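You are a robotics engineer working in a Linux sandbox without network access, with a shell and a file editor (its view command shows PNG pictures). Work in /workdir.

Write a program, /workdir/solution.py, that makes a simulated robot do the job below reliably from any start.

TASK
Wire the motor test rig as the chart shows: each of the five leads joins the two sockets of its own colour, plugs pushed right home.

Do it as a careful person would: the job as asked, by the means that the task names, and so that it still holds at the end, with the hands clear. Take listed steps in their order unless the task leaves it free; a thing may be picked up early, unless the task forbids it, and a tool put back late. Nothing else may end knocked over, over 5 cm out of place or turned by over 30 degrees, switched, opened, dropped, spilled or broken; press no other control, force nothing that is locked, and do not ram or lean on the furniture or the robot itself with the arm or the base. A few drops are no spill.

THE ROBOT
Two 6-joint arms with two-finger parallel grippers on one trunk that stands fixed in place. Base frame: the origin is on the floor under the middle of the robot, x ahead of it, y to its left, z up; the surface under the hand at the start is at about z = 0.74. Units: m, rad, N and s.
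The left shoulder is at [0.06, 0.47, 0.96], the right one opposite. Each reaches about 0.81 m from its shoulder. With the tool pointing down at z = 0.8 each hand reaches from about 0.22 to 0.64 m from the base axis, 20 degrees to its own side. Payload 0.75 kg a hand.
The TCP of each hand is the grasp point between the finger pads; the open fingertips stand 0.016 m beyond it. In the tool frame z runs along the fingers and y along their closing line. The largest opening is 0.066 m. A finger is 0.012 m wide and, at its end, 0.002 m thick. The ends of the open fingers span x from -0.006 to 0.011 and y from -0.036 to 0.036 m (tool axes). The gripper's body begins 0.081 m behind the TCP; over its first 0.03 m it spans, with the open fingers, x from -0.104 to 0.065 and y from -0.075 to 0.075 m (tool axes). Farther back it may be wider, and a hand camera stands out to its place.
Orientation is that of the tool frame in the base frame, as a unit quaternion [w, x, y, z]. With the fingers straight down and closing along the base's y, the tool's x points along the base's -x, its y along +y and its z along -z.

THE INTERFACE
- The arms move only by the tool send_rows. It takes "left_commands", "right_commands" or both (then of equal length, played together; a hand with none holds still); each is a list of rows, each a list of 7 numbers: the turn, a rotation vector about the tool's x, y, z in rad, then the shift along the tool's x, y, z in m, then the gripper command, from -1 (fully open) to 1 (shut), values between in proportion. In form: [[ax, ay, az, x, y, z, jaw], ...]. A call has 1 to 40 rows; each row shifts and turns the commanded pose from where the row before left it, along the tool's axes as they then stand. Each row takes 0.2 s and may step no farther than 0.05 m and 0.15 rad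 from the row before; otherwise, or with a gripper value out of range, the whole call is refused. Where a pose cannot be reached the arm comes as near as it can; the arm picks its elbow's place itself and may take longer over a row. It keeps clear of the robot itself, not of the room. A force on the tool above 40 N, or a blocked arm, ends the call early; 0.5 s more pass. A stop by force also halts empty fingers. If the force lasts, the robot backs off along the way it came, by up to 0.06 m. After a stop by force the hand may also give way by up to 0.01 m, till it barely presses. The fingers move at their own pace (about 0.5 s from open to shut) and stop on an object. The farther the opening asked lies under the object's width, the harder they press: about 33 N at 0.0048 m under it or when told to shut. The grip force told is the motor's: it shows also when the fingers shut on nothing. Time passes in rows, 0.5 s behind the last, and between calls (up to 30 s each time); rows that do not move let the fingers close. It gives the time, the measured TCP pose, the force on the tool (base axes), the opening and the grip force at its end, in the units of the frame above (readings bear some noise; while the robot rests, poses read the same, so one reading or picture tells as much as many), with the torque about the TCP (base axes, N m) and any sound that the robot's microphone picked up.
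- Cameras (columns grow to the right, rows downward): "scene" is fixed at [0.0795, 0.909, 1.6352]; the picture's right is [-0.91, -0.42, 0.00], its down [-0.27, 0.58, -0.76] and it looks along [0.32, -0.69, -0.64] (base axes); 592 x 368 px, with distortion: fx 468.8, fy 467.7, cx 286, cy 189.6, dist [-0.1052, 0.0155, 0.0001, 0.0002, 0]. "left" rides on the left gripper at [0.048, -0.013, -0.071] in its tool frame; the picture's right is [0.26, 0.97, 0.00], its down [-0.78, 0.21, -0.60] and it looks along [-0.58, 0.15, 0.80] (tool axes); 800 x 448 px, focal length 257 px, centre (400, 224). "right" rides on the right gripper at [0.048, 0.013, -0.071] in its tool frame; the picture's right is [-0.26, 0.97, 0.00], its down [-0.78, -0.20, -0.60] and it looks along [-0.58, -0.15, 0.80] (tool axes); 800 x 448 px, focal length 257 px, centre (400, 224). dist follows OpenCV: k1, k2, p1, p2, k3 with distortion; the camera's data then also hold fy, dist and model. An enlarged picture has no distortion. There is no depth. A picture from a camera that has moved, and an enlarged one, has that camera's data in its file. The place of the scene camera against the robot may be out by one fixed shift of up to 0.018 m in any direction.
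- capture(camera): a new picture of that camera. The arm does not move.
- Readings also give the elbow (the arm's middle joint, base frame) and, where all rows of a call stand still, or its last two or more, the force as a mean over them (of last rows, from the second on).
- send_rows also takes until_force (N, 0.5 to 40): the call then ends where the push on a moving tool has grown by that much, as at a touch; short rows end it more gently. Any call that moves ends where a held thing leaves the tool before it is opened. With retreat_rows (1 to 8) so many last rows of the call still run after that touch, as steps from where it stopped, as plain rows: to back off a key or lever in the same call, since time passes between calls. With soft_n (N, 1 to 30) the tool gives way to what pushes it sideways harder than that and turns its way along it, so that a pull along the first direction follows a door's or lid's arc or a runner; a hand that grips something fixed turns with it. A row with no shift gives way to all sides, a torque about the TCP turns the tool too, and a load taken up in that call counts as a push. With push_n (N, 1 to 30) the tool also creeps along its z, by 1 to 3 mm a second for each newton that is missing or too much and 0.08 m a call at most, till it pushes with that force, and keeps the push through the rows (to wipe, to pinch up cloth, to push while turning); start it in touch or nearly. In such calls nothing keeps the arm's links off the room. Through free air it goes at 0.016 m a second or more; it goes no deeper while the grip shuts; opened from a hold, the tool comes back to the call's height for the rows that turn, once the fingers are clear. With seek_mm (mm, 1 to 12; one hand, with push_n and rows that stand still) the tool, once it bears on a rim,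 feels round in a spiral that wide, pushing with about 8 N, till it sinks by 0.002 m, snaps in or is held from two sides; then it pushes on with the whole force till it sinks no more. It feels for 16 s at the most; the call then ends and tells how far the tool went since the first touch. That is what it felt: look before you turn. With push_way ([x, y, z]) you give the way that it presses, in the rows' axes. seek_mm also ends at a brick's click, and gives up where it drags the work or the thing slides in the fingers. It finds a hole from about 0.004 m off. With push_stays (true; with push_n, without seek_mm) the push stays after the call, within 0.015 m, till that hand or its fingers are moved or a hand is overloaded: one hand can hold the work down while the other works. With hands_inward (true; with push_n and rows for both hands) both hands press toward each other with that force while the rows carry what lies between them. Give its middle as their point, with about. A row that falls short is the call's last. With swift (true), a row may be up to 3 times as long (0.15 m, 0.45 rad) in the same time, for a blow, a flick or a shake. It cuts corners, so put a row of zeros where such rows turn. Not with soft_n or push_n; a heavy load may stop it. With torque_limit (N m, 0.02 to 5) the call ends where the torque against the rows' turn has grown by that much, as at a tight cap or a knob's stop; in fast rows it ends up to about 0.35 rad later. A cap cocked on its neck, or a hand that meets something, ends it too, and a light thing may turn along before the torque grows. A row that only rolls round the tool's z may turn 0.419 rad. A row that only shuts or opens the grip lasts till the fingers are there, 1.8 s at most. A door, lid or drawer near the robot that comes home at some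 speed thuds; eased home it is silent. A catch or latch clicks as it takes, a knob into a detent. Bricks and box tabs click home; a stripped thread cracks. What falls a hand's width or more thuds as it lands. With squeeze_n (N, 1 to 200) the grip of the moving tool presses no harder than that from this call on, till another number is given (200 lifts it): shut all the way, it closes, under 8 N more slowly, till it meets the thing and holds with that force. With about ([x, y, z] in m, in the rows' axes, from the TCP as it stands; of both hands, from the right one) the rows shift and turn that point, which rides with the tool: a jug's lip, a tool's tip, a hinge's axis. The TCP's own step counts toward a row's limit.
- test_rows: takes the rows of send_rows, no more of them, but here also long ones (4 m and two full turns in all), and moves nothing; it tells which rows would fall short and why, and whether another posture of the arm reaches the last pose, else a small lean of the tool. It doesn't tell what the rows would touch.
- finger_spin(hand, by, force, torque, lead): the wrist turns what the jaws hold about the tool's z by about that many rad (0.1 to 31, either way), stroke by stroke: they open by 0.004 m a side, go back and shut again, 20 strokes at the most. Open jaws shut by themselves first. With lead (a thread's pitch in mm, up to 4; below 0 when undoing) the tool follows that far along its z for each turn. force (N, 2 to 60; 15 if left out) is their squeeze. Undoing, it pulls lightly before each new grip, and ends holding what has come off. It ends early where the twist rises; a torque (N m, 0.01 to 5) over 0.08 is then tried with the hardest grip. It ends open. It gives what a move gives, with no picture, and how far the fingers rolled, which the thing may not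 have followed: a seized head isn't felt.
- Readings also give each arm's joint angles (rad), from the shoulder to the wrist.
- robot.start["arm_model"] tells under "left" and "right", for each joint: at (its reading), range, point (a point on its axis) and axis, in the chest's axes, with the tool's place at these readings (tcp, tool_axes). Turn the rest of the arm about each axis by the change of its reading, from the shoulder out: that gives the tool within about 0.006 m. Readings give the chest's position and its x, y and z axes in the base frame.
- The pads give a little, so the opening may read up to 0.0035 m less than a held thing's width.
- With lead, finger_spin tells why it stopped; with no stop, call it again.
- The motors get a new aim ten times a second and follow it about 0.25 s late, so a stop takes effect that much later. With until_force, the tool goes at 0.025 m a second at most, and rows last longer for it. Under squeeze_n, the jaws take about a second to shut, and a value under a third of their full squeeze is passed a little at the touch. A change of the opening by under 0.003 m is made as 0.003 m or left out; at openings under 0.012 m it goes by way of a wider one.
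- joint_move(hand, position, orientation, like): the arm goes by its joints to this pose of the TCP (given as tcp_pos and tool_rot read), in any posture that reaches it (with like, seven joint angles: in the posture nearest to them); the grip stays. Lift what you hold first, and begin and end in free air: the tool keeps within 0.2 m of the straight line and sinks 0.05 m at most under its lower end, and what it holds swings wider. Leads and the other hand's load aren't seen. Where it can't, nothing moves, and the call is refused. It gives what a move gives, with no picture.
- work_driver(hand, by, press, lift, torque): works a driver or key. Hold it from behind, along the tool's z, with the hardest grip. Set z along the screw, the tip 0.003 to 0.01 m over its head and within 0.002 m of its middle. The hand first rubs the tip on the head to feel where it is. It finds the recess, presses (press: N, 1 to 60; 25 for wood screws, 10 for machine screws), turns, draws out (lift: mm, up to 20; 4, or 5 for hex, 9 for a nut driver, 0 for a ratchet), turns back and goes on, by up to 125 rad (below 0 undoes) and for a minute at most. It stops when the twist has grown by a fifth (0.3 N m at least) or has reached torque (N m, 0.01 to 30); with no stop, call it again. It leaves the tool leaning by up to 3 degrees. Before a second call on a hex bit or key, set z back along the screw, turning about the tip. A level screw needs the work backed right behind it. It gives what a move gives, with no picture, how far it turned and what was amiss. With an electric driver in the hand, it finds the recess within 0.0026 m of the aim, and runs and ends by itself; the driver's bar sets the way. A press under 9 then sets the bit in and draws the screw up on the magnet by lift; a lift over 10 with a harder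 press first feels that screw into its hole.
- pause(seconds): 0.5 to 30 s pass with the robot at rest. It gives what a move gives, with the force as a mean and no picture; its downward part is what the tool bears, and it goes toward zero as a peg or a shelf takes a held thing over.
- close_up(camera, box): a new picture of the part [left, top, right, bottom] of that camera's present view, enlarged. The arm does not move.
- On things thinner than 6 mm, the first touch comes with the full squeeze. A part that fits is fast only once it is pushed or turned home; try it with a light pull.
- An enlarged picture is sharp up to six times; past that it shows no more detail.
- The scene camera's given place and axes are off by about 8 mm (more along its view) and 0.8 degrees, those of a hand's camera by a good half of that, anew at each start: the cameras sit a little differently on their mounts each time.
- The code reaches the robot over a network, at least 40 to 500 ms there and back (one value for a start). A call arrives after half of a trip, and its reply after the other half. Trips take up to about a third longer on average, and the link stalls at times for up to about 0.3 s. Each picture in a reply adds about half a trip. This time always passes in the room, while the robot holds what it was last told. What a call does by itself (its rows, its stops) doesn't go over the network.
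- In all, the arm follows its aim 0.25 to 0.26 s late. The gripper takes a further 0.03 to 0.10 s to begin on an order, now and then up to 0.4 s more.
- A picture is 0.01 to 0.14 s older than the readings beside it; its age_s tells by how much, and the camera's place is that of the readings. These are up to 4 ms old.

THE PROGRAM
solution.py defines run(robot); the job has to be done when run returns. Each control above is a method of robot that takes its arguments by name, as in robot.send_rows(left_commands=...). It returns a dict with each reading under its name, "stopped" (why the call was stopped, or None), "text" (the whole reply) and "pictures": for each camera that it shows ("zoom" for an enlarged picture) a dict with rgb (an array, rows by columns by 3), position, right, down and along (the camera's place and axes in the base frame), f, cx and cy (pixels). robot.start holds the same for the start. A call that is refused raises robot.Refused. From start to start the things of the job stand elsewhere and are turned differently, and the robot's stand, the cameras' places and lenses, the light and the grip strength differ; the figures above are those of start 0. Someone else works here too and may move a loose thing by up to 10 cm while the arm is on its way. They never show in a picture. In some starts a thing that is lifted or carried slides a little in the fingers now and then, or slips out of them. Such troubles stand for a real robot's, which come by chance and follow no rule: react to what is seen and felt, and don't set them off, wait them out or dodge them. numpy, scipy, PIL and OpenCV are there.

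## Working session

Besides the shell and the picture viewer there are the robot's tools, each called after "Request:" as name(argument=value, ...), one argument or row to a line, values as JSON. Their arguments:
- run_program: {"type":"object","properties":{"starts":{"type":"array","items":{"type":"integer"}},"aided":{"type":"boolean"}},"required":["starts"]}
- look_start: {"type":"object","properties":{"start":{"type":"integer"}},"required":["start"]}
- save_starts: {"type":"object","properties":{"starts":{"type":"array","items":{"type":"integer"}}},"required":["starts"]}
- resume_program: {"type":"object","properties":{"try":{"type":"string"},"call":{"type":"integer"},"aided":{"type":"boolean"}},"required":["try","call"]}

Start 0 reads:
clock: 0.0
left_tcp_pos: [0.3582, 0.2151, 1.0517]
left_tool_rot: [-0.008, 0.001, 1.0, 0.006]
left_ft_force: [-1.1, 1.1, -0.2]
left_ft_torque: [0.01, 0.02, 0.03]
left_gripper_width: 0.0659
left_gripper_force: 0.1
left_joint angles: [0.707, 0.124, 0.0, 1.442, 0.002, 1.595, 0.703]
left_elbow: [0.133, 0.4069, 1.25]
right_tcp_pos: [0.3271, -0.1332, 1.0215]
right_tool_rot: [-0.007, -0.002, 1.0, -0.009]
right_ft_force: [-0.4, 0.5, -0.3]
right_ft_torque: [0.0, 0.02, 0.02]
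right_gripper_width: 0.0659
right_gripper_force: 0.1
right_joint angles: [0.901, 0.26, 0.0, 1.356, 0.0, 1.548, 0.895]
right_elbow: [0.1441, -0.3638, 1.2349]
chest position: [0.0001, 0.0001, 0.9601]
chest axes: [[1.0, 0.0004, 0.0], [-0.0004, 1.0, 0.0], [0.0, 0.0, 1.0]]
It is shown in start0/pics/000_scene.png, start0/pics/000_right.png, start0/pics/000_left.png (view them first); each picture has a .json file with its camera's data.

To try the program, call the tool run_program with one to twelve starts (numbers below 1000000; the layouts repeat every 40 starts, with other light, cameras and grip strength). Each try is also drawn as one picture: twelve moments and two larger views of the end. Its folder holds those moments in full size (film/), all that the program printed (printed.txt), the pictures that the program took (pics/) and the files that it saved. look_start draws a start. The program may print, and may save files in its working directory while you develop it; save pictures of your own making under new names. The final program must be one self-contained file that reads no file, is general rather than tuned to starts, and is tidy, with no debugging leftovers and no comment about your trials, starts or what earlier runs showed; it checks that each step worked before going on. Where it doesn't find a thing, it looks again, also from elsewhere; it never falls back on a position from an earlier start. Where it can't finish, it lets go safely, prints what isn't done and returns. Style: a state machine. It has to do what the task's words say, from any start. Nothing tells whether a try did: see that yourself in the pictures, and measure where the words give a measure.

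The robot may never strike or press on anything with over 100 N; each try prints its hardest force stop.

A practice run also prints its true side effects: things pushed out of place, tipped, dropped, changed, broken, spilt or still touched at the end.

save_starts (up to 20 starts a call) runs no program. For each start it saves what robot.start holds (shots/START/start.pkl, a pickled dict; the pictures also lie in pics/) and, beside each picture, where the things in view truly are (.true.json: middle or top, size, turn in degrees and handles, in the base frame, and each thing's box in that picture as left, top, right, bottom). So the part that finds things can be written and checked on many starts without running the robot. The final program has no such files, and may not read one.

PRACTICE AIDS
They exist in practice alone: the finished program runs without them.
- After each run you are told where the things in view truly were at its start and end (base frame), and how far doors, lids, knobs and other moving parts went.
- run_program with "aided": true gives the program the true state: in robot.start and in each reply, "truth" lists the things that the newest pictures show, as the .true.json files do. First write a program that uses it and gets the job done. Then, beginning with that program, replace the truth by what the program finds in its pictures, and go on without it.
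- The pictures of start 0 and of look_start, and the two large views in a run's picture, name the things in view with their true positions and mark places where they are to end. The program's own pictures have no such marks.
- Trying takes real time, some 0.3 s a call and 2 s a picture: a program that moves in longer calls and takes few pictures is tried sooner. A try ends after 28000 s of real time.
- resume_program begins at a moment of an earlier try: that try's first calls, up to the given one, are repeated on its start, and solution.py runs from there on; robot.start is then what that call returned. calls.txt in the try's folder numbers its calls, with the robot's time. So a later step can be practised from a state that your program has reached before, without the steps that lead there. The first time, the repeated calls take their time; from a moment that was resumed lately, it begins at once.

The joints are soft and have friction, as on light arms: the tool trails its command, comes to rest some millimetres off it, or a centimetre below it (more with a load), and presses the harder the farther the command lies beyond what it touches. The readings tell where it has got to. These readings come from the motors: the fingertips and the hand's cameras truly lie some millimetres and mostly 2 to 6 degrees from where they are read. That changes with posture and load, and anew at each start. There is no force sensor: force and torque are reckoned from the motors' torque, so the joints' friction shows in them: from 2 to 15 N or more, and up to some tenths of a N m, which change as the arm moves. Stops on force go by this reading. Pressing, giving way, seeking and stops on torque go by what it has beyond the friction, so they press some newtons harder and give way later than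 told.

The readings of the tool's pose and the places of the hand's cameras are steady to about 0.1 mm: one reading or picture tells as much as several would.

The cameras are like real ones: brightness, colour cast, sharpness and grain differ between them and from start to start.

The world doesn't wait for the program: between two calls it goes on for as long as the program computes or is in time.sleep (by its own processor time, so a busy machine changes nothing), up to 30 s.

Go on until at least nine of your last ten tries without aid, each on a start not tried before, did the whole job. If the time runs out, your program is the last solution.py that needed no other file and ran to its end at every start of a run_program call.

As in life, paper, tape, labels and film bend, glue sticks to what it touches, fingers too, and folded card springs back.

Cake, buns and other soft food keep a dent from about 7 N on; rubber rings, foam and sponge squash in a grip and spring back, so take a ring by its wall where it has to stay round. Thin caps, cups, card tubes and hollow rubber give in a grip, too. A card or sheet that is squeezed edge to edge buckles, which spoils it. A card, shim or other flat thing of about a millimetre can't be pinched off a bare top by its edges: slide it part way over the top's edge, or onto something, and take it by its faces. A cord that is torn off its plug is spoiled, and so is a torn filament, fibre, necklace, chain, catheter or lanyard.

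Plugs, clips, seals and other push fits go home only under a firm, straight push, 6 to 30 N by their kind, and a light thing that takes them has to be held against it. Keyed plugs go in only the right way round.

```bash
cd /workdir; ls -laR . | head -50; cat start0/pics/*.json; nproc; python3 -V; pip list 2>/dev/null
```

```text
.:
total 16
drwxr-xr-x  4 agent agent 4096 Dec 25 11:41 .
drwxr-xr-x 22 root  root  4096 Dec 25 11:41 ..
drwxr-xr-x  2 agent agent 4096 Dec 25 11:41 pics
drwxr-xr-x  3 agent agent 4096 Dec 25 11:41 start0

./pics:
total 8
drwxr-xr-x 2 agent agent 4096 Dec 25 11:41 .
drwxr-xr-x 4 agent agent 4096 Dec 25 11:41 ..

./start0:
total 12
drwxr-xr-x 3 agent agent 4096 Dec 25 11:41 .
drwxr-xr-x 4 agent agent 4096 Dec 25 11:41 ..
drwxr-xr-x 2 agent agent 4096 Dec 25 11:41 pics

./start0/pics:
total 1356
drwxr-xr-x 2 agent agent   4096 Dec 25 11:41 .
drwxr-xr-x 3 agent agent   4096 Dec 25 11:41 ..
-rw-r--r-- 1 agent agent    196 Jan  1  1970 000_left.json
-rw-r--r-- 1 agent agent 546385 Jan  1  1970 000_left.png
-rw-r--r-- 1 agent agent    200 Jan  1  1970 000_right.json
-rw-r--r-- 1 agent agent 498975 Jan  1  1970 000_right.png
-rw-r--r-- 1 agent agent    276 Jan  1  1970 000_scene.json
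-rw-r--r-- 1 agent agent 317516 Jan  1  1970 000_scene.png
{"position": [0.3114, 0.202, 1.1236], "right": [-0.2541, 0.967, 0.0156], "down": [0.7863, 0.1972, 0.5856], "along": [0.5633, 0.1611, -0.8105], "f": 257.0, "cx": 400.0, "cy": 224.0, "age_s": 0.106}{"position": [0.2801, -0.1194, 1.0926], "right": [0.2519, 0.9675, -0.0214], "down": [0.7858, -0.1916, 0.588], "along": [0.5649, -0.1649, -0.8085], "f": 257.0, "cx": 400.0, "cy": 224.0, "age_s": 0.087}{"position": [0.0795, 0.909, 1.6352], "right": [-0.9055, -0.4244, 0.0], "down": [-0.2734, 0.5833, -0.7649], "along": [0.3246, -0.6926, -0.6442], "f": 468.8, "cx": 286.0, "cy": 189.6, "fy": 467.7, "dist": [-0.1052, 0.0155, 0.0001, 0.0002, 0], "model": "radial", "age_s": 0.102}2
Python 3.13.15
```

View /workdir/start0/pics/000_scene.png

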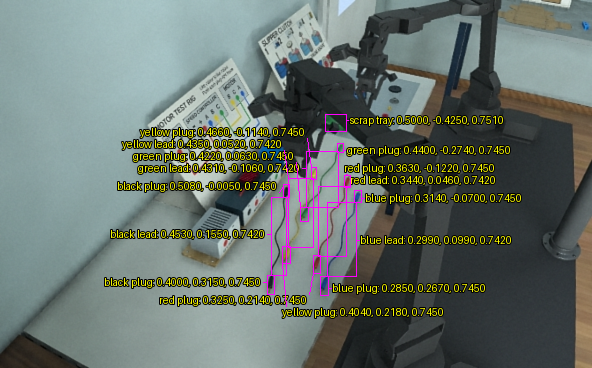

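View /workdir/start0/pics/000_right.png

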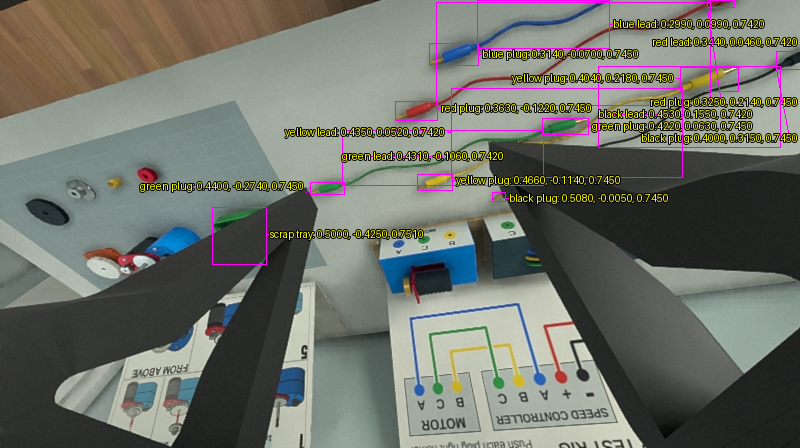

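View /workdir/start0/pics/000_left.png

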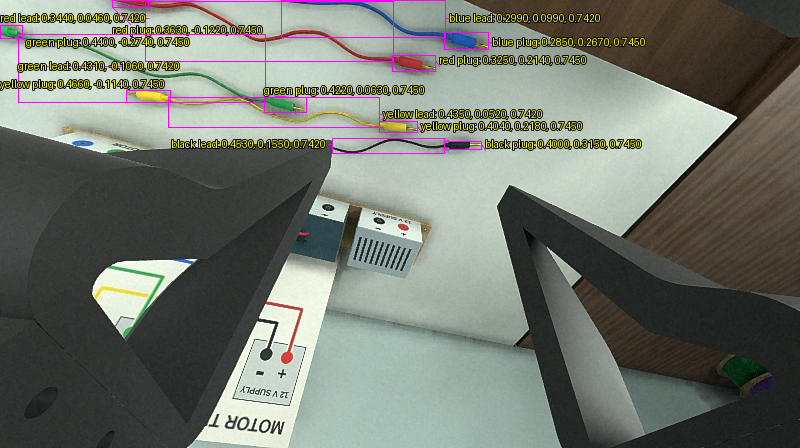

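Request:
save_starts(
  starts=[0,1,2,3,4,5,6,7,8,9,10,11,12,13,14,15,16,17,18,19],
)

```text
shots/0: start.pkl, pics/000_scene.true.json, pics/000_right.true.json, pics/000_left.true.json
shots/1: start.pkl, pics/000_scene.true.json, pics/000_right.true.json, pics/000_left.true.json
shots/2: start.pkl, pics/000_scene.true.json, pics/000_right.true.json, pics/000_left.true.json
shots/3: start.pkl, pics/000_scene.true.json, pics/000_right.true.json, pics/000_left.true.json
shots/4: start.pkl, pics/000_scene.true.json, pics/000_right.true.json, pics/000_left.true.json
shots/5: start.pkl, pics/000_scene.true.json, pics/000_right.true.json, pics/000_left.true.json
shots/6: start.pkl, pics/000_scene.true.json, pics/000_right.true.json, pics/000_left.true.json
shots/7: start.pkl, pics/000_scene.true.json, pics/000_right.true.json, pics/000_left.true.json
shots/8: start.pkl, pics/000_scene.true.json, pics/000_right.true.json, pics/000_left.true.json
shots/9: start.pkl, pics/000_scene.true.json, pics/000_right.true.json, pics/000_left.true.json
shots/10: start.pkl, pics/000_scene.true.json, pics/000_right.true.json, pics/000_left.true.json
shots/11: start.pkl, pics/000_scene.true.json, pics/000_right.true.json, pics/000_left.true.json
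shots/12: start.pkl, pics/000_scene.true.json, pics/000_right.true.json, pics/000_left.true.json
shots/13: start.pkl, pics/000_scene.true.json, pics/000_right.true.json, pics/000_left.true.json
shots/14: start.pkl, pics/000_scene.true.json, pics/000_right.true.json, pics/000_left.true.json
shots/15: start.pkl, pics/000_scene.true.json, pics/000_right.true.json, pics/000_left.true.json
shots/16: start.pkl, pics/000_scene.true.json, pics/000_right.true.json, pics/000_left.true.json
shots/17: start.pkl, pics/000_scene.true.json, pics/000_right.true.json, pics/000_left.true.json
shots/18: start.pkl, pics/000_scene.true.json, pics/000_right.true.json, pics/000_left.true.json
shots/19: start.pkl, pics/000_scene.true.json, pics/000_right.true.json, pics/000_left.true.json
```

Request:
look_start(
  start=1,
)

```text
clock: 0.0
left_tcp_pos: [0.2823, 0.0636, 1.0697]
left_tool_rot: [-0.006, 0.002, 1.0, 0.011]
left_ft_force: [-0.5, 0.0, -0.4]
left_ft_torque: [-0.04, 0.0, -0.02]
left_gripper_width: 0.0661
left_gripper_force: 0.3
left_joint angles: [1.07, 0.407, 0.0, 0.97, 0.002, 1.787, 1.066]
left_elbow: [0.1432, 0.3178, 1.212]
right_tcp_pos: [0.3381, -0.2463, 1.0928]
right_tool_rot: [-0.007, -0.002, 1.0, -0.006]
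right_ft_force: [-0.5, 0.3, 0.3]
right_ft_torque: [0.05, -0.03, 0.0]
right_gripper_width: 0.0661
right_gripper_force: 0.1
right_joint angles: [0.677, 0.009, 0.0, 1.45, 0.0, 1.702, 0.674]
right_elbow: [0.109, -0.431, 1.259]
chest position: [-0.0, -0.0002, 0.9598]
chest axes: [[1.0, 0.0004, 0.0], [-0.0004, 1.0, 0.0], [0.0, 0.0, 1.0]]
pictures: runs/002_start1/pics/000_scene.png, runs/002_start1/pics/000_right.png, runs/002_start1/pics/000_left.png
```

```bash
cd /workdir; ls -R shots/0; cat shots/0/pics/000_scene.true.json; echo; python3 -c "
import pickle
s=pickle.load(open('shots/0/start.pkl','rb'))
for k,v in s.items():
    if k=='pictures':
        for c,p in v.items(): print(c,{a:(b if a!='rgb' else b.shape) for a,b in p.items()})
    else: print(k,v)
"; python3 -c "import numpy,scipy,cv2,PIL;print(numpy.__version__,scipy.__version__,cv2.__version__,PIL.__version__)"; free -g
```

```text
shots/0:
pics
start.pkl

shots/0/pics:
000_left.json
000_left.png
000_left.true.json
000_right.json
000_right.png
000_right.true.json
000_scene.json
000_scene.png
000_scene.true.json
{"time_s": 0.0, "things": [{"name": "blue lead", "centre": [0.299, 0.099, 0.742], "corners": [[0.287, 0.242, 0.745], [0.312, -0.045, 0.745], [0.312, -0.045, 0.745], [0.287, 0.242, 0.745]], "top_z": 0.745, "box": [327, 202, 356, 276]}, {"name": "blue plug", "centre": [0.285, 0.267, 0.745], "size": [0.011, 0.011, 0.054], "yaw": 6.0, "tilt": 90, "foot_top_z": [0.74, 0.751], "box": [320, 276, 328, 295]}, {"name": "blue plug", "centre": [0.314, -0.07, 0.745], "size": [0.011, 0.011, 0.054], "yaw": 5.0, "tilt": 90, "foot_top_z": [0.74, 0.751], "box": [354, 190, 361, 202]}, {"name": "red lead", "centre": [0.344, 0.046, 0.742], "corners": [[0.328, 0.189, 0.745], [0.36, -0.097, 0.745], [0.36, -0.097, 0.745], [0.328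, 0.189, 0.745]], "top_z": 0.745, "box": [318, 186, 346, 256]}, {"name": "red plug", "centre": [0.325, 0.214, 0.745], "size": [0.011, 0.011, 0.054], "yaw": -180.0, "tilt": 90, "foot_top_z": [0.74, 0.751], "box": [313, 255, 320, 273]}, {"name": "red plug", "centre": [0.363, -0.122, 0.745], "size": [0.011, 0.011, 0.054], "yaw": -10.0, "tilt": 90, "foot_top_z": [0.74, 0.751], "box": [344, 175, 350, 187]}, {"name": "green lead", "centre": [0.431, -0.106, 0.742], "corners": [[0.424, 0.038, 0.745], [0.439, -0.249, 0.745], [0.439, -0.249, 0.745], [0.424, 0.038, 0.745]], "top_z": 0.745, "box": [306, 151, 338, 207]}, {"name": "green plug", "centre": [0.422, 0.063, 0.745], "size": [0.011, 0.011, 0.054], "yaw": -177.0, "tilt": 90, "foot_top_z": [0.74, 0.751], "box": [300, 207, 308, 221]}, {"name": "green plug", "centre": [0.44, -0.274, 0.745], "size": [0.011, 0.011, 0.054], "yaw": 4.0, "tilt": 90, "foot_top_z": [0.74, 0.751], "box": [337, 143, 343, 152]}, {"name": "black lead", "centre": [0.453, 0.155, 0.742], "corners": [[0.408, 0.291, 0.745], [0.5, 0.019, 0.745], [0.5, 0.019, 0.745], [0.408, 0.291, 0.745]], "top_z": 0.745, "box": [271, 197, 286, 275]}, {"name": "black plug", "centre": [0.4, 0.315, 0.745], "size": [0.011, 0.011, 0.054], "yaw": -162.0, "tilt": 90, "foot_top_z": [0.74, 0.751], "box": [267, 275, 274, 294]}, {"name": "black plug", "centre": [0.508, -0.005, 0.745], "size": [0.011, 0.011, 0.054], "yaw": 20.0, "tilt": 90, "foot_top_z": [0.74, 0.751], "box": [283, 184, 289, 197]}, {"name": "yellow lead", "centre": [0.435, 0.052, 0.742], "corners": [[0.409, 0.194, 0.745], [0.461, -0.09, 0.745], [0.461, -0.09, 0.745], [0.409, 0.194, 0.745]], "top_z": 0.745, "box": [288, 178, 313, 247]}, {"name": "yellow plug", "centre": [0.404, 0.218, 0.745], "size": [0.011, 0.011, 0.054],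 "yaw": -171.0, "tilt": 90, "foot_top_z": [0.74, 0.751], "box": [282, 246, 290, 263]}, {"name": "yellow plug", "centre": [0.466, -0.114, 0.745], "size": [0.011, 0.011, 0.054], "yaw": 47.0, "tilt": 90, "foot_top_z": [0.74, 0.751], "box": [311, 167, 316, 179]}, {"name": "scrap tray", "centre": [0.5, -0.425, 0.751], "size": [0.1, 0.1, 0.022], "yaw": -90.0, "tilt": 0, "foot_top_z": [0.74, 0.762], "box": [325, 114, 346, 131]}]}
stopped None
text clock: 0.0
left_tcp_pos: [0.3582, 0.2151, 1.0517]
left_tool_rot: [-0.008, 0.001, 1.0, 0.006]
left_ft_force: [-1.1, 1.1, -0.2]
left_ft_torque: [0.01, 0.02, 0.03]
left_gripper_width: 0.0659
left_gripper_force: 0.1
left_joint angles: [0.707, 0.124, 0.0, 1.442, 0.002, 1.595, 0.703]
left_elbow: [0.133, 0.4069, 1.25]
right_tcp_pos: [0.3271, -0.1332, 1.0215]
right_tool_rot: [-0.007, -0.002, 1.0, -0.009]
right_ft_force: [-0.4, 0.5, -0.3]
right_ft_torque: [0.0, 0.02, 0.02]
right_gripper_width: 0.0659
right_gripper_force: 0.1
right_joint angles: [0.901, 0.26, 0.0, 1.356, 0.0, 1.548, 0.895]
right_elbow: [0.1441, -0.3638, 1.2349]
chest position: [0.0001, 0.0001, 0.9601]
chest axes: [[1.0, 0.0004, 0.0], [-0.0004, 1.0, 0.0], [0.0, 0.0, 1.0]]
clock 0.0
left_tcp_pos [0.3582, 0.2151, 1.0517]
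left_tool_rot [-0.008, 0.001, 1.0, 0.006]
left_ft_force [-1.1, 1.1, -0.2]
left_ft_torque [0.01, 0.02, 0.03]
left_gripper_width 0.0659
left_gripper_force 0.1
left_joint angles [0.707, 0.124, 0.0, 1.442, 0.002, 1.595, 0.703]
left_elbow [0.133, 0.4069, 1.25]
right_tcp_pos [0.3271, -0.1332, 1.0215]
right_tool_rot [-0.007, -0.002, 1.0, -0.009]
right_ft_force [-0.4, 0.5, -0.3]
right_ft_torque [0.0, 0.02, 0.02]
right_gripper_width 0.0659
right_gripper_force 0.1
right_joint angles [0.901, 0.26, 0.0, 1.356, 0.0, 1.548, 0.895]
right_elbow [0.1441, -0.3638, 1.2349]
chest position [0.0001, 0.0001, 0.9601]
chest axes [[1.0, 0.0004, 0.0], [-0.0004, 1.0, 0.0], [0.0, 0.0, 1.0]]
scene {'position': array([0.0795, 0.909 , 1.6352]), 'right': array([-0.9055, -0.4244,  0.    ]), 'down': array([-0.2734,  0.5833, -0.7649]), 'along': array([ 0.3246, -0.6926, -0.6442]), 'f': 468.8, 'cx': 286.0, 'cy': 189.6, 'fy': 467.7, 'dist': array([-1.052e-01,  1.550e-02,  1.000e-04,  2.000e-04,  0.000e+00]), 'model': 'radial', 'age_s': 0.102, 'rgb': (368, 592, 3)}
right {'position': array([ 0.2801, -0.1194,  1.0926]), 'right': array([ 0.2519,  0.9675, -0.0214]), 'down': array([ 0.7858, -0.1916,  0.588 ]), 'along': array([ 0.5649, -0.1649, -0.8085]), 'f': 257.0, 'cx': 400.0, 'cy': 224.0, 'age_s': 0.087, 'rgb': (448, 800, 3)}
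left {'position': array([0.3114, 0.202 , 1.1236]), 'right': array([-0.2541,  0.967 ,  0.0156]), 'down': array([0.7863, 0.1972, 0.5856]), 'along': array([ 0.5633,  0.1611, -0.8105]), 'f': 257.0, 'cx': 400.0, 'cy': 224.0, 'age_s': 0.106, 'rgb': (448, 800, 3)}
arm_model {'left': {'at': [0.70668, 0.12444, 0.0, 1.44251, 0.0014, 1.59541, 0.70424], 'range': [[-3.05433, 3.05433], [-1.81514, 1.22173], [0.0, 0.0], [0.03491, 3.10669], [-3.05433, 3.05433], [-1.8326, 2.19911], [-3.05433, 3.05433]], 'point': [[0.06, 0.47, -0.0481], [0.06, 0.47, 0.0], [0.06, 0.47, 0.0], [0.1333, 0.4074, 0.2903], [0.2854, 0.2776, 0.2911], [0.3614, 0.2127, 0.2914], [0.3597, 0.214, 0.1867]], 'axis': [[0.0, 0.0, -1.0], [0.6493, 0.7605, 0.0], [0.0, 0.0, 0.0], [0.6493, 0.7605, 0.0], [-0.7605, 0.6493, -0.0038], [0.6493, 0.7605, -0.0014], [0.0166, -0.0124, 0.9998]], 'slides': [False, False, False, False, False, False, False], 'tcp': [0.3582, 0.2151, 0.0917], 'tool_axes': [[-0.9999, 0.0016, 0.0158], [0.0018, 0.9999, 0.0124], [-0.0158, 0.0124, -0.9998]]}, 'right': {'at': [0.90007, 0.26023, 0.0, 1.3556, 0.00087, 1.54846, 0.89535], 'range': [[-3.05433, 3.05433], [-1.81514, 1.22173], [0.0, 0.0], [0.03491, 3.10669], [-3.05433, 3.05433], [-1.8326, 2.19911], [-3.05433, 3.05433]], 'point': [[0.06, -0.47, -0.048], [0.06, -0.47, 0.0], [0.06, -0.47, 0.0], [0.1437, -0.3645, 0.2746], [0.2679, -0.2079, 0.2656], [0.33, -0.1297, 0.2611], [0.3285, -0.1315, 0.1563]], 'axis': [[0.0, 0.0, 1.0], [-0.7834, 0.6215, 0.0], [0.0, 0.0, 0.0], [-0.7834, 0.6215, 0.0], [0.6209, 0.7826, -0.0451], [-0.7834, 0.6216, 0.0008], [-0.0147, -0.0172, -0.9997]], 'slides': [False, False, False, False, False, False, False], 'tcp': [0.3271, -0.1331, 0.0614], 'tool_axes': [[-0.9999, -0.0039, 0.014], [-0.0041, 0.9998, -0.0172], [-0.0139, -0.0172, -0.9998]]}}
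2.3.5 1.16.1 4.12.0 12.3.0
               total        used        free      shared  buff/cache   available
Mem:               3           0           3           0           0           3
Swap:              0           0           0
```

View /workdir/runs/002_start1/pics/000_scene.png

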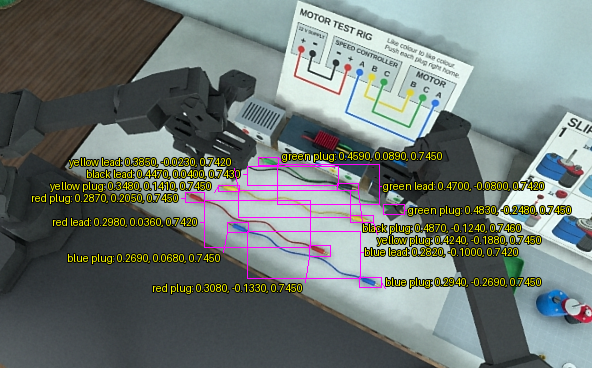

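```bash
cd /workdir; mkdir -p tmp; cat > tmp/mont.py <<'E'
import sys,cv2,numpy as np
def mont(files,out,cols=3,scale=1.0,labels=None):
    ims=[cv2.imread(f) if isinstance(f,str) else f for f in files]
    h=max(i.shape[0] for i in ims);w=max(i.shape[1] for i in ims)
    rows=(len(ims)+cols-1)//cols
    M=np.zeros((rows*h,cols*w,3),np.uint8)
    for k,i in enumerate(ims):
        i=i.copy()
        if labels: cv2.putText(i,str(labels[k]),(5,20),0,0.7,(0,255,255),2)
        M[k//cols*h:k//cols*h+i.shape[0],k%cols*w:k%cols*w+i.shape[1]]=i
    if scale!=1: M=cv2.resize(M,None,fx=scale,fy=scale,interpolation=cv2.INTER_AREA if scale<1 else cv2.INTER_CUBIC)
    cv2.imwrite(out,M)
if __name__=='__main__':
    mont(sys.argv[4:],sys.argv[1],int(sys.argv[2]),float(sys.argv[3]),[f.split('/')[-1] for f in sys.argv[4:]])
E
python3 -c "
import sys;sys.path.insert(0,'tmp')
from mont import mont
mont([f'shots/{i}/pics/000_scene.png' for i in range(0,9)],'tmp/a.png',3,1,list(range(9)))
mont([f'shots/{i}/pics/000_scene.png' for i in range(9,20)],'tmp/b.png',3,1,list(range(9,20)))
"
for i in $(seq 0 19); do cat shots/$i/pics/000_scene.json; echo; done | cut -c1-260
```

```text
{"position": [0.0795, 0.909, 1.6352], "right": [-0.9055, -0.4244, 0.0], "down": [-0.2734, 0.5833, -0.7649], "along": [0.3246, -0.6926, -0.6442], "f": 468.8, "cx": 286.0, "cy": 189.6, "fy": 467.7, "dist": [-0.1052, 0.0155, 0.0001, 0.0002, 0], "model": "radial",
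{"position": [0.0537, -0.2141, 1.7154], "right": [0.4624, -0.8867, 0.0], "down": [-0.817, -0.4261, -0.3886], "along": [0.3446, 0.1797, -0.9214], "f": 424.8, "cx": 286.0, "cy": 189.6, "fy": 423.8, "dist": [-0.1052, 0.0155, 0.0001, 0.0002, 0], "model": "radial",
{"position": [0.2249, 0.6325, 1.4963], "right": [-0.9719, -0.2355, 0.0], "down": [-0.1664, 0.6865, -0.7078], "along": [0.1667, -0.6879, -0.7064], "f": 432.3, "cx": 286.0, "cy": 189.6, "fy": 431.2, "dist": [-0.1052, 0.0155, 0.0001, 0.0002, 0], "model": "radial"
{"position": [0.1834, -0.0149, 1.763], "right": [-0.0703, -0.9975, 0.0], "down": [-0.9829, 0.0692, -0.1708], "along": [0.1704, -0.012, -0.9853], "f": 395.5, "cx": 286.0, "cy": 189.6, "fy": 394.6, "dist": [-0.1052, 0.0155, 0.0001, 0.0002, 0], "model": "radial",
{"position": [0.1316, 0.1307, 1.7561], "right": [-0.3909, -0.9204, 0.0], "down": [-0.8995, 0.382, -0.2119], "along": [0.195, -0.0828, -0.9773], "f": 425.0, "cx": 286.0, "cy": 189.6, "fy": 424.0, "dist": [-0.1052, 0.0155, 0.0001, 0.0002, 0], "model": "radial", 
{"position": [0.1858, 0.072, 1.7605], "right": [-0.3169, -0.9485, 0.0], "down": [-0.9297, 0.3106, -0.1978], "along": [0.1876, -0.0627, -0.9802], "f": 412.9, "cx": 286.0, "cy": 189.6, "fy": 412.0, "dist": [-0.1052, 0.0155, 0.0001, 0.0002, 0], "model": "radial",
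{"position": [0.1131, 0.5979, 1.2589], "right": [-0.9538, -0.3006, 0.0], "down": [-0.1317, 0.418, -0.8989], "along": [0.2702, -0.8573, -0.4382], "f": 445.0, "cx": 286.0, "cy": 189.6, "fy": 443.9, "dist": [-0.1052, 0.0155, 0.0001, 0.0002, 0], "model": "radial",
{"position": [0.2092, 0.1741, 1.7064], "right": [-0.8512, -0.5249, 0.0], "down": [-0.4763, 0.7723, -0.4204], "along": [0.2207, -0.3578, -0.9073], "f": 468.8, "cx": 286.0, "cy": 189.6, "fy": 467.7, "dist": [-0.1052, 0.0155, 0.0001, 0.0002, 0], "model": "radial"
{"position": [0.2111, 0.1889, 1.7045], "right": [-0.8047, -0.5937, 0.0], "down": [-0.5559, 0.7534, -0.3512], "along": [0.2085, -0.2826, -0.9363], "f": 436.3, "cx": 286.0, "cy": 189.6, "fy": 435.2, "dist": [-0.1052, 0.0155, 0.0001, 0.0002, 0], "model": "radial"
{"position": [0.0356, -0.2012, 1.7155], "right": [0.3054, -0.9522, 0.0], "down": [-0.8826, -0.2831, -0.3753], "along": [0.3574, 0.1146, -0.9269], "f": 404.0, "cx": 286.0, "cy": 189.6, "fy": 403.0, "dist": [-0.1052, 0.0155, 0.0001, 0.0002, 0], "model": "radial"
{"position": [-0.071, -0.1587, 2.0503], "right": [0.1587, -0.9873, 0.0], "down": [-0.9242, -0.1485, -0.3518], "along": [0.3474, 0.0558, -0.9361], "f": 468.8, "cx": 286.0, "cy": 189.6, "fy": 467.7, "dist": [-0.1052, 0.0155, 0.0001, 0.0002, 0], "model": "radial"
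{"position": [0.1585, 0.1295, 1.7334], "right": [-0.6749, -0.7379, 0.0], "down": [-0.6932, 0.634, -0.3426], "along": [0.2528, -0.2313, -0.9395], "f": 466.3, "cx": 286.0, "cy": 189.6, "fy": 465.2, "dist": [-0.1052, 0.0155, 0.0001, 0.0002, 0], "model": "radial",
{"position": [0.1516, -0.1102, 1.7405], "right": [0.5215, -0.8532, 0.0], "down": [-0.8099, -0.495, -0.3148], "along": [0.2686, 0.1642, -0.9492], "f": 435.1, "cx": 286.0, "cy": 189.6, "fy": 434.1, "dist": [-0.1052, 0.0155, 0.0001, 0.0002, 0], "model": "radial",
{"position": [0.0538, -0.0843, 1.7252], "right": [0.1525, -0.9883, 0.0], "down": [-0.9281, -0.1432, -0.3437], "along": [0.3397, 0.0524, -0.9391], "f": 391.9, "cx": 286.0, "cy": 189.6, "fy": 390.9, "dist": [-0.1052, 0.0155, 0.0001, 0.0002, 0], "model": "radial"
{"position": [0.2344, -0.5192, 1.58], "right": [0.9503, -0.3113, 0.0], "down": [-0.2542, -0.7759, -0.5774], "along": [0.1798, 0.5487, -0.8165], "f": 429.5, "cx": 286.0, "cy": 189.6, "fy": 428.5, "dist": [-0.1052, 0.0155, 0.0001, 0.0002, 0], "model": "radial", 
{"position": [0.2468, 0.0331, 1.7621], "right": [-0.0059, -1.0, 0.0], "down": [-0.988, 0.0058, -0.1546], "along": [0.1546, -0.0009, -0.988], "f": 392.7, "cx": 286.0, "cy": 189.6, "fy": 391.7, "dist": [-0.1052, 0.0155, 0.0001, 0.0002, 0], "model": "radial", "ag
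{"position": [0.2273, 0.6038, 1.5369], "right": [-0.9628, -0.2702, 0.0], "down": [-0.2066, 0.7362, -0.6445], "along": [0.1741, -0.6205, -0.7646], "f": 438.5, "cx": 286.0, "cy": 189.6, "fy": 437.5, "dist": [-0.1052, 0.0155, 0.0001, 0.0002, 0], "model": "radial"
{"position": [0.2174, -0.7563, 1.4359], "right": [0.9408, -0.339, 0.0], "down": [-0.2201, -0.6108, -0.7605], "along": [0.2578, 0.7155, -0.6493], "f": 422.6, "cx": 286.0, "cy": 189.6, "fy": 421.6, "dist": [-0.1052, 0.0155, 0.0001, 0.0002, 0], "model": "radial",
{"position": [0.1853, 0.6067, 1.4442], "right": [-0.9568, -0.2906, 0.0], "down": [-0.1894, 0.6236, -0.7584], "along": [0.2204, -0.7257, -0.6517], "f": 420.8, "cx": 286.0, "cy": 189.6, "fy": 419.8, "dist": [-0.1052, 0.0155, 0.0001, 0.0002, 0], "model": "radial"
{"position": [0.0575, -0.1159, 2.0729], "right": [0.2402, -0.9707, 0.0], "down": [-0.9409, -0.2328, -0.2459], "along": [0.2387, 0.0591, -0.9693], "f": 468.8, "cx": 286.0, "cy": 189.6, "fy": 467.7, "dist": [-0.1052, 0.0155, 0.0001, 0.0002, 0], "model": "radial"
```

View /workdir/tmp/a.png

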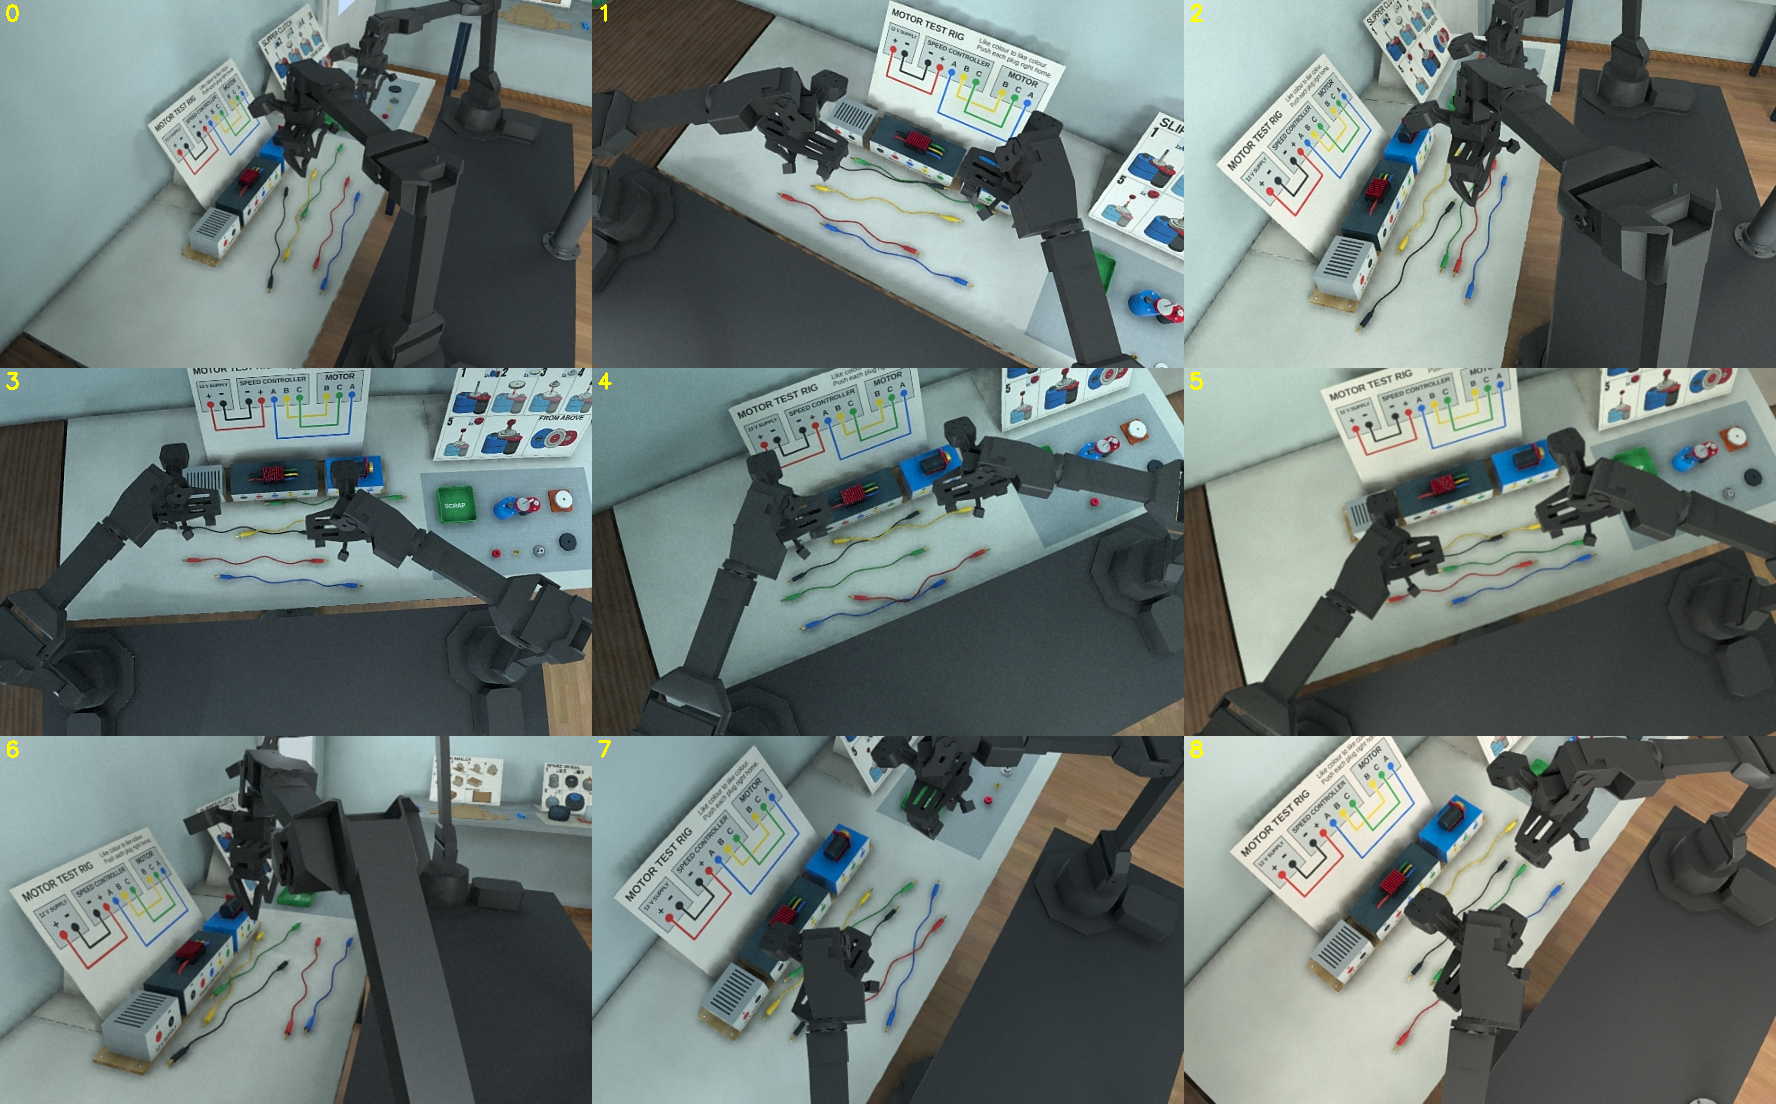

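View /workdir/tmp/b.png

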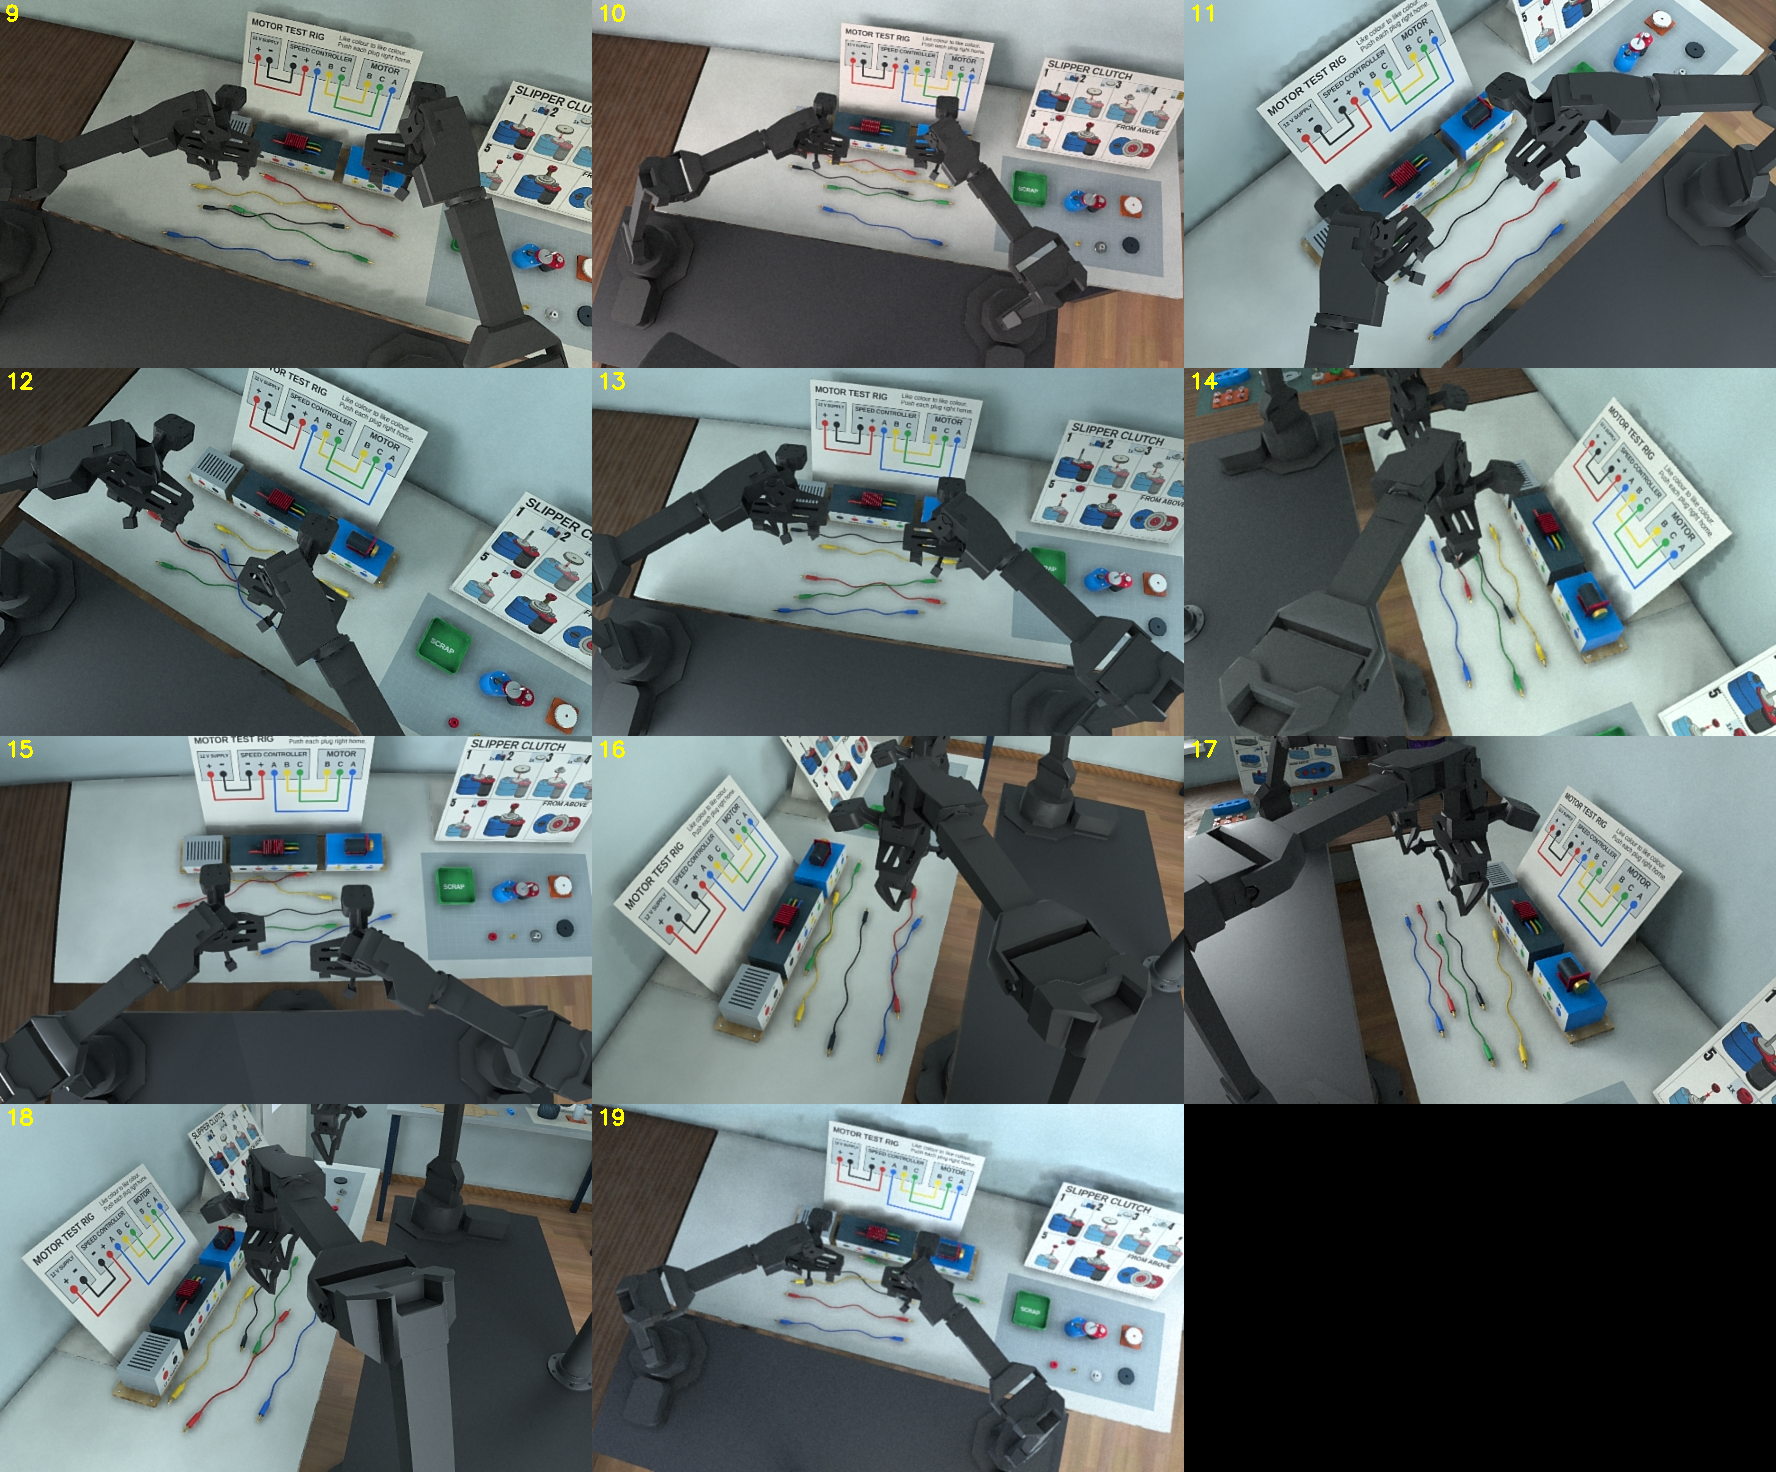

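Request:
save_starts(
  starts=[20,21,22,23,24,25,26,27,28,29],
)

```text
shots/20: start.pkl, pics/000_scene.true.json, pics/000_right.true.json, pics/000_left.true.json
shots/21: start.pkl, pics/000_scene.true.json, pics/000_right.true.json, pics/000_left.true.json
shots/22: start.pkl, pics/000_scene.true.json, pics/000_right.true.json, pics/000_left.true.json
shots/23: start.pkl, pics/000_scene.true.json, pics/000_right.true.json, pics/000_left.true.json
shots/24: start.pkl, pics/000_scene.true.json, pics/000_right.true.json, pics/000_left.true.json
shots/25: start.pkl, pics/000_scene.true.json, pics/000_right.true.json, pics/000_left.true.json
shots/26: start.pkl, pics/000_scene.true.json, pics/000_right.true.json, pics/000_left.true.json
shots/27: start.pkl, pics/000_scene.true.json, pics/000_right.true.json, pics/000_left.true.json
shots/28: start.pkl, pics/000_scene.true.json, pics/000_right.true.json, pics/000_left.true.json
shots/29: start.pkl, pics/000_scene.true.json, pics/000_right.true.json, pics/000_left.true.json
```

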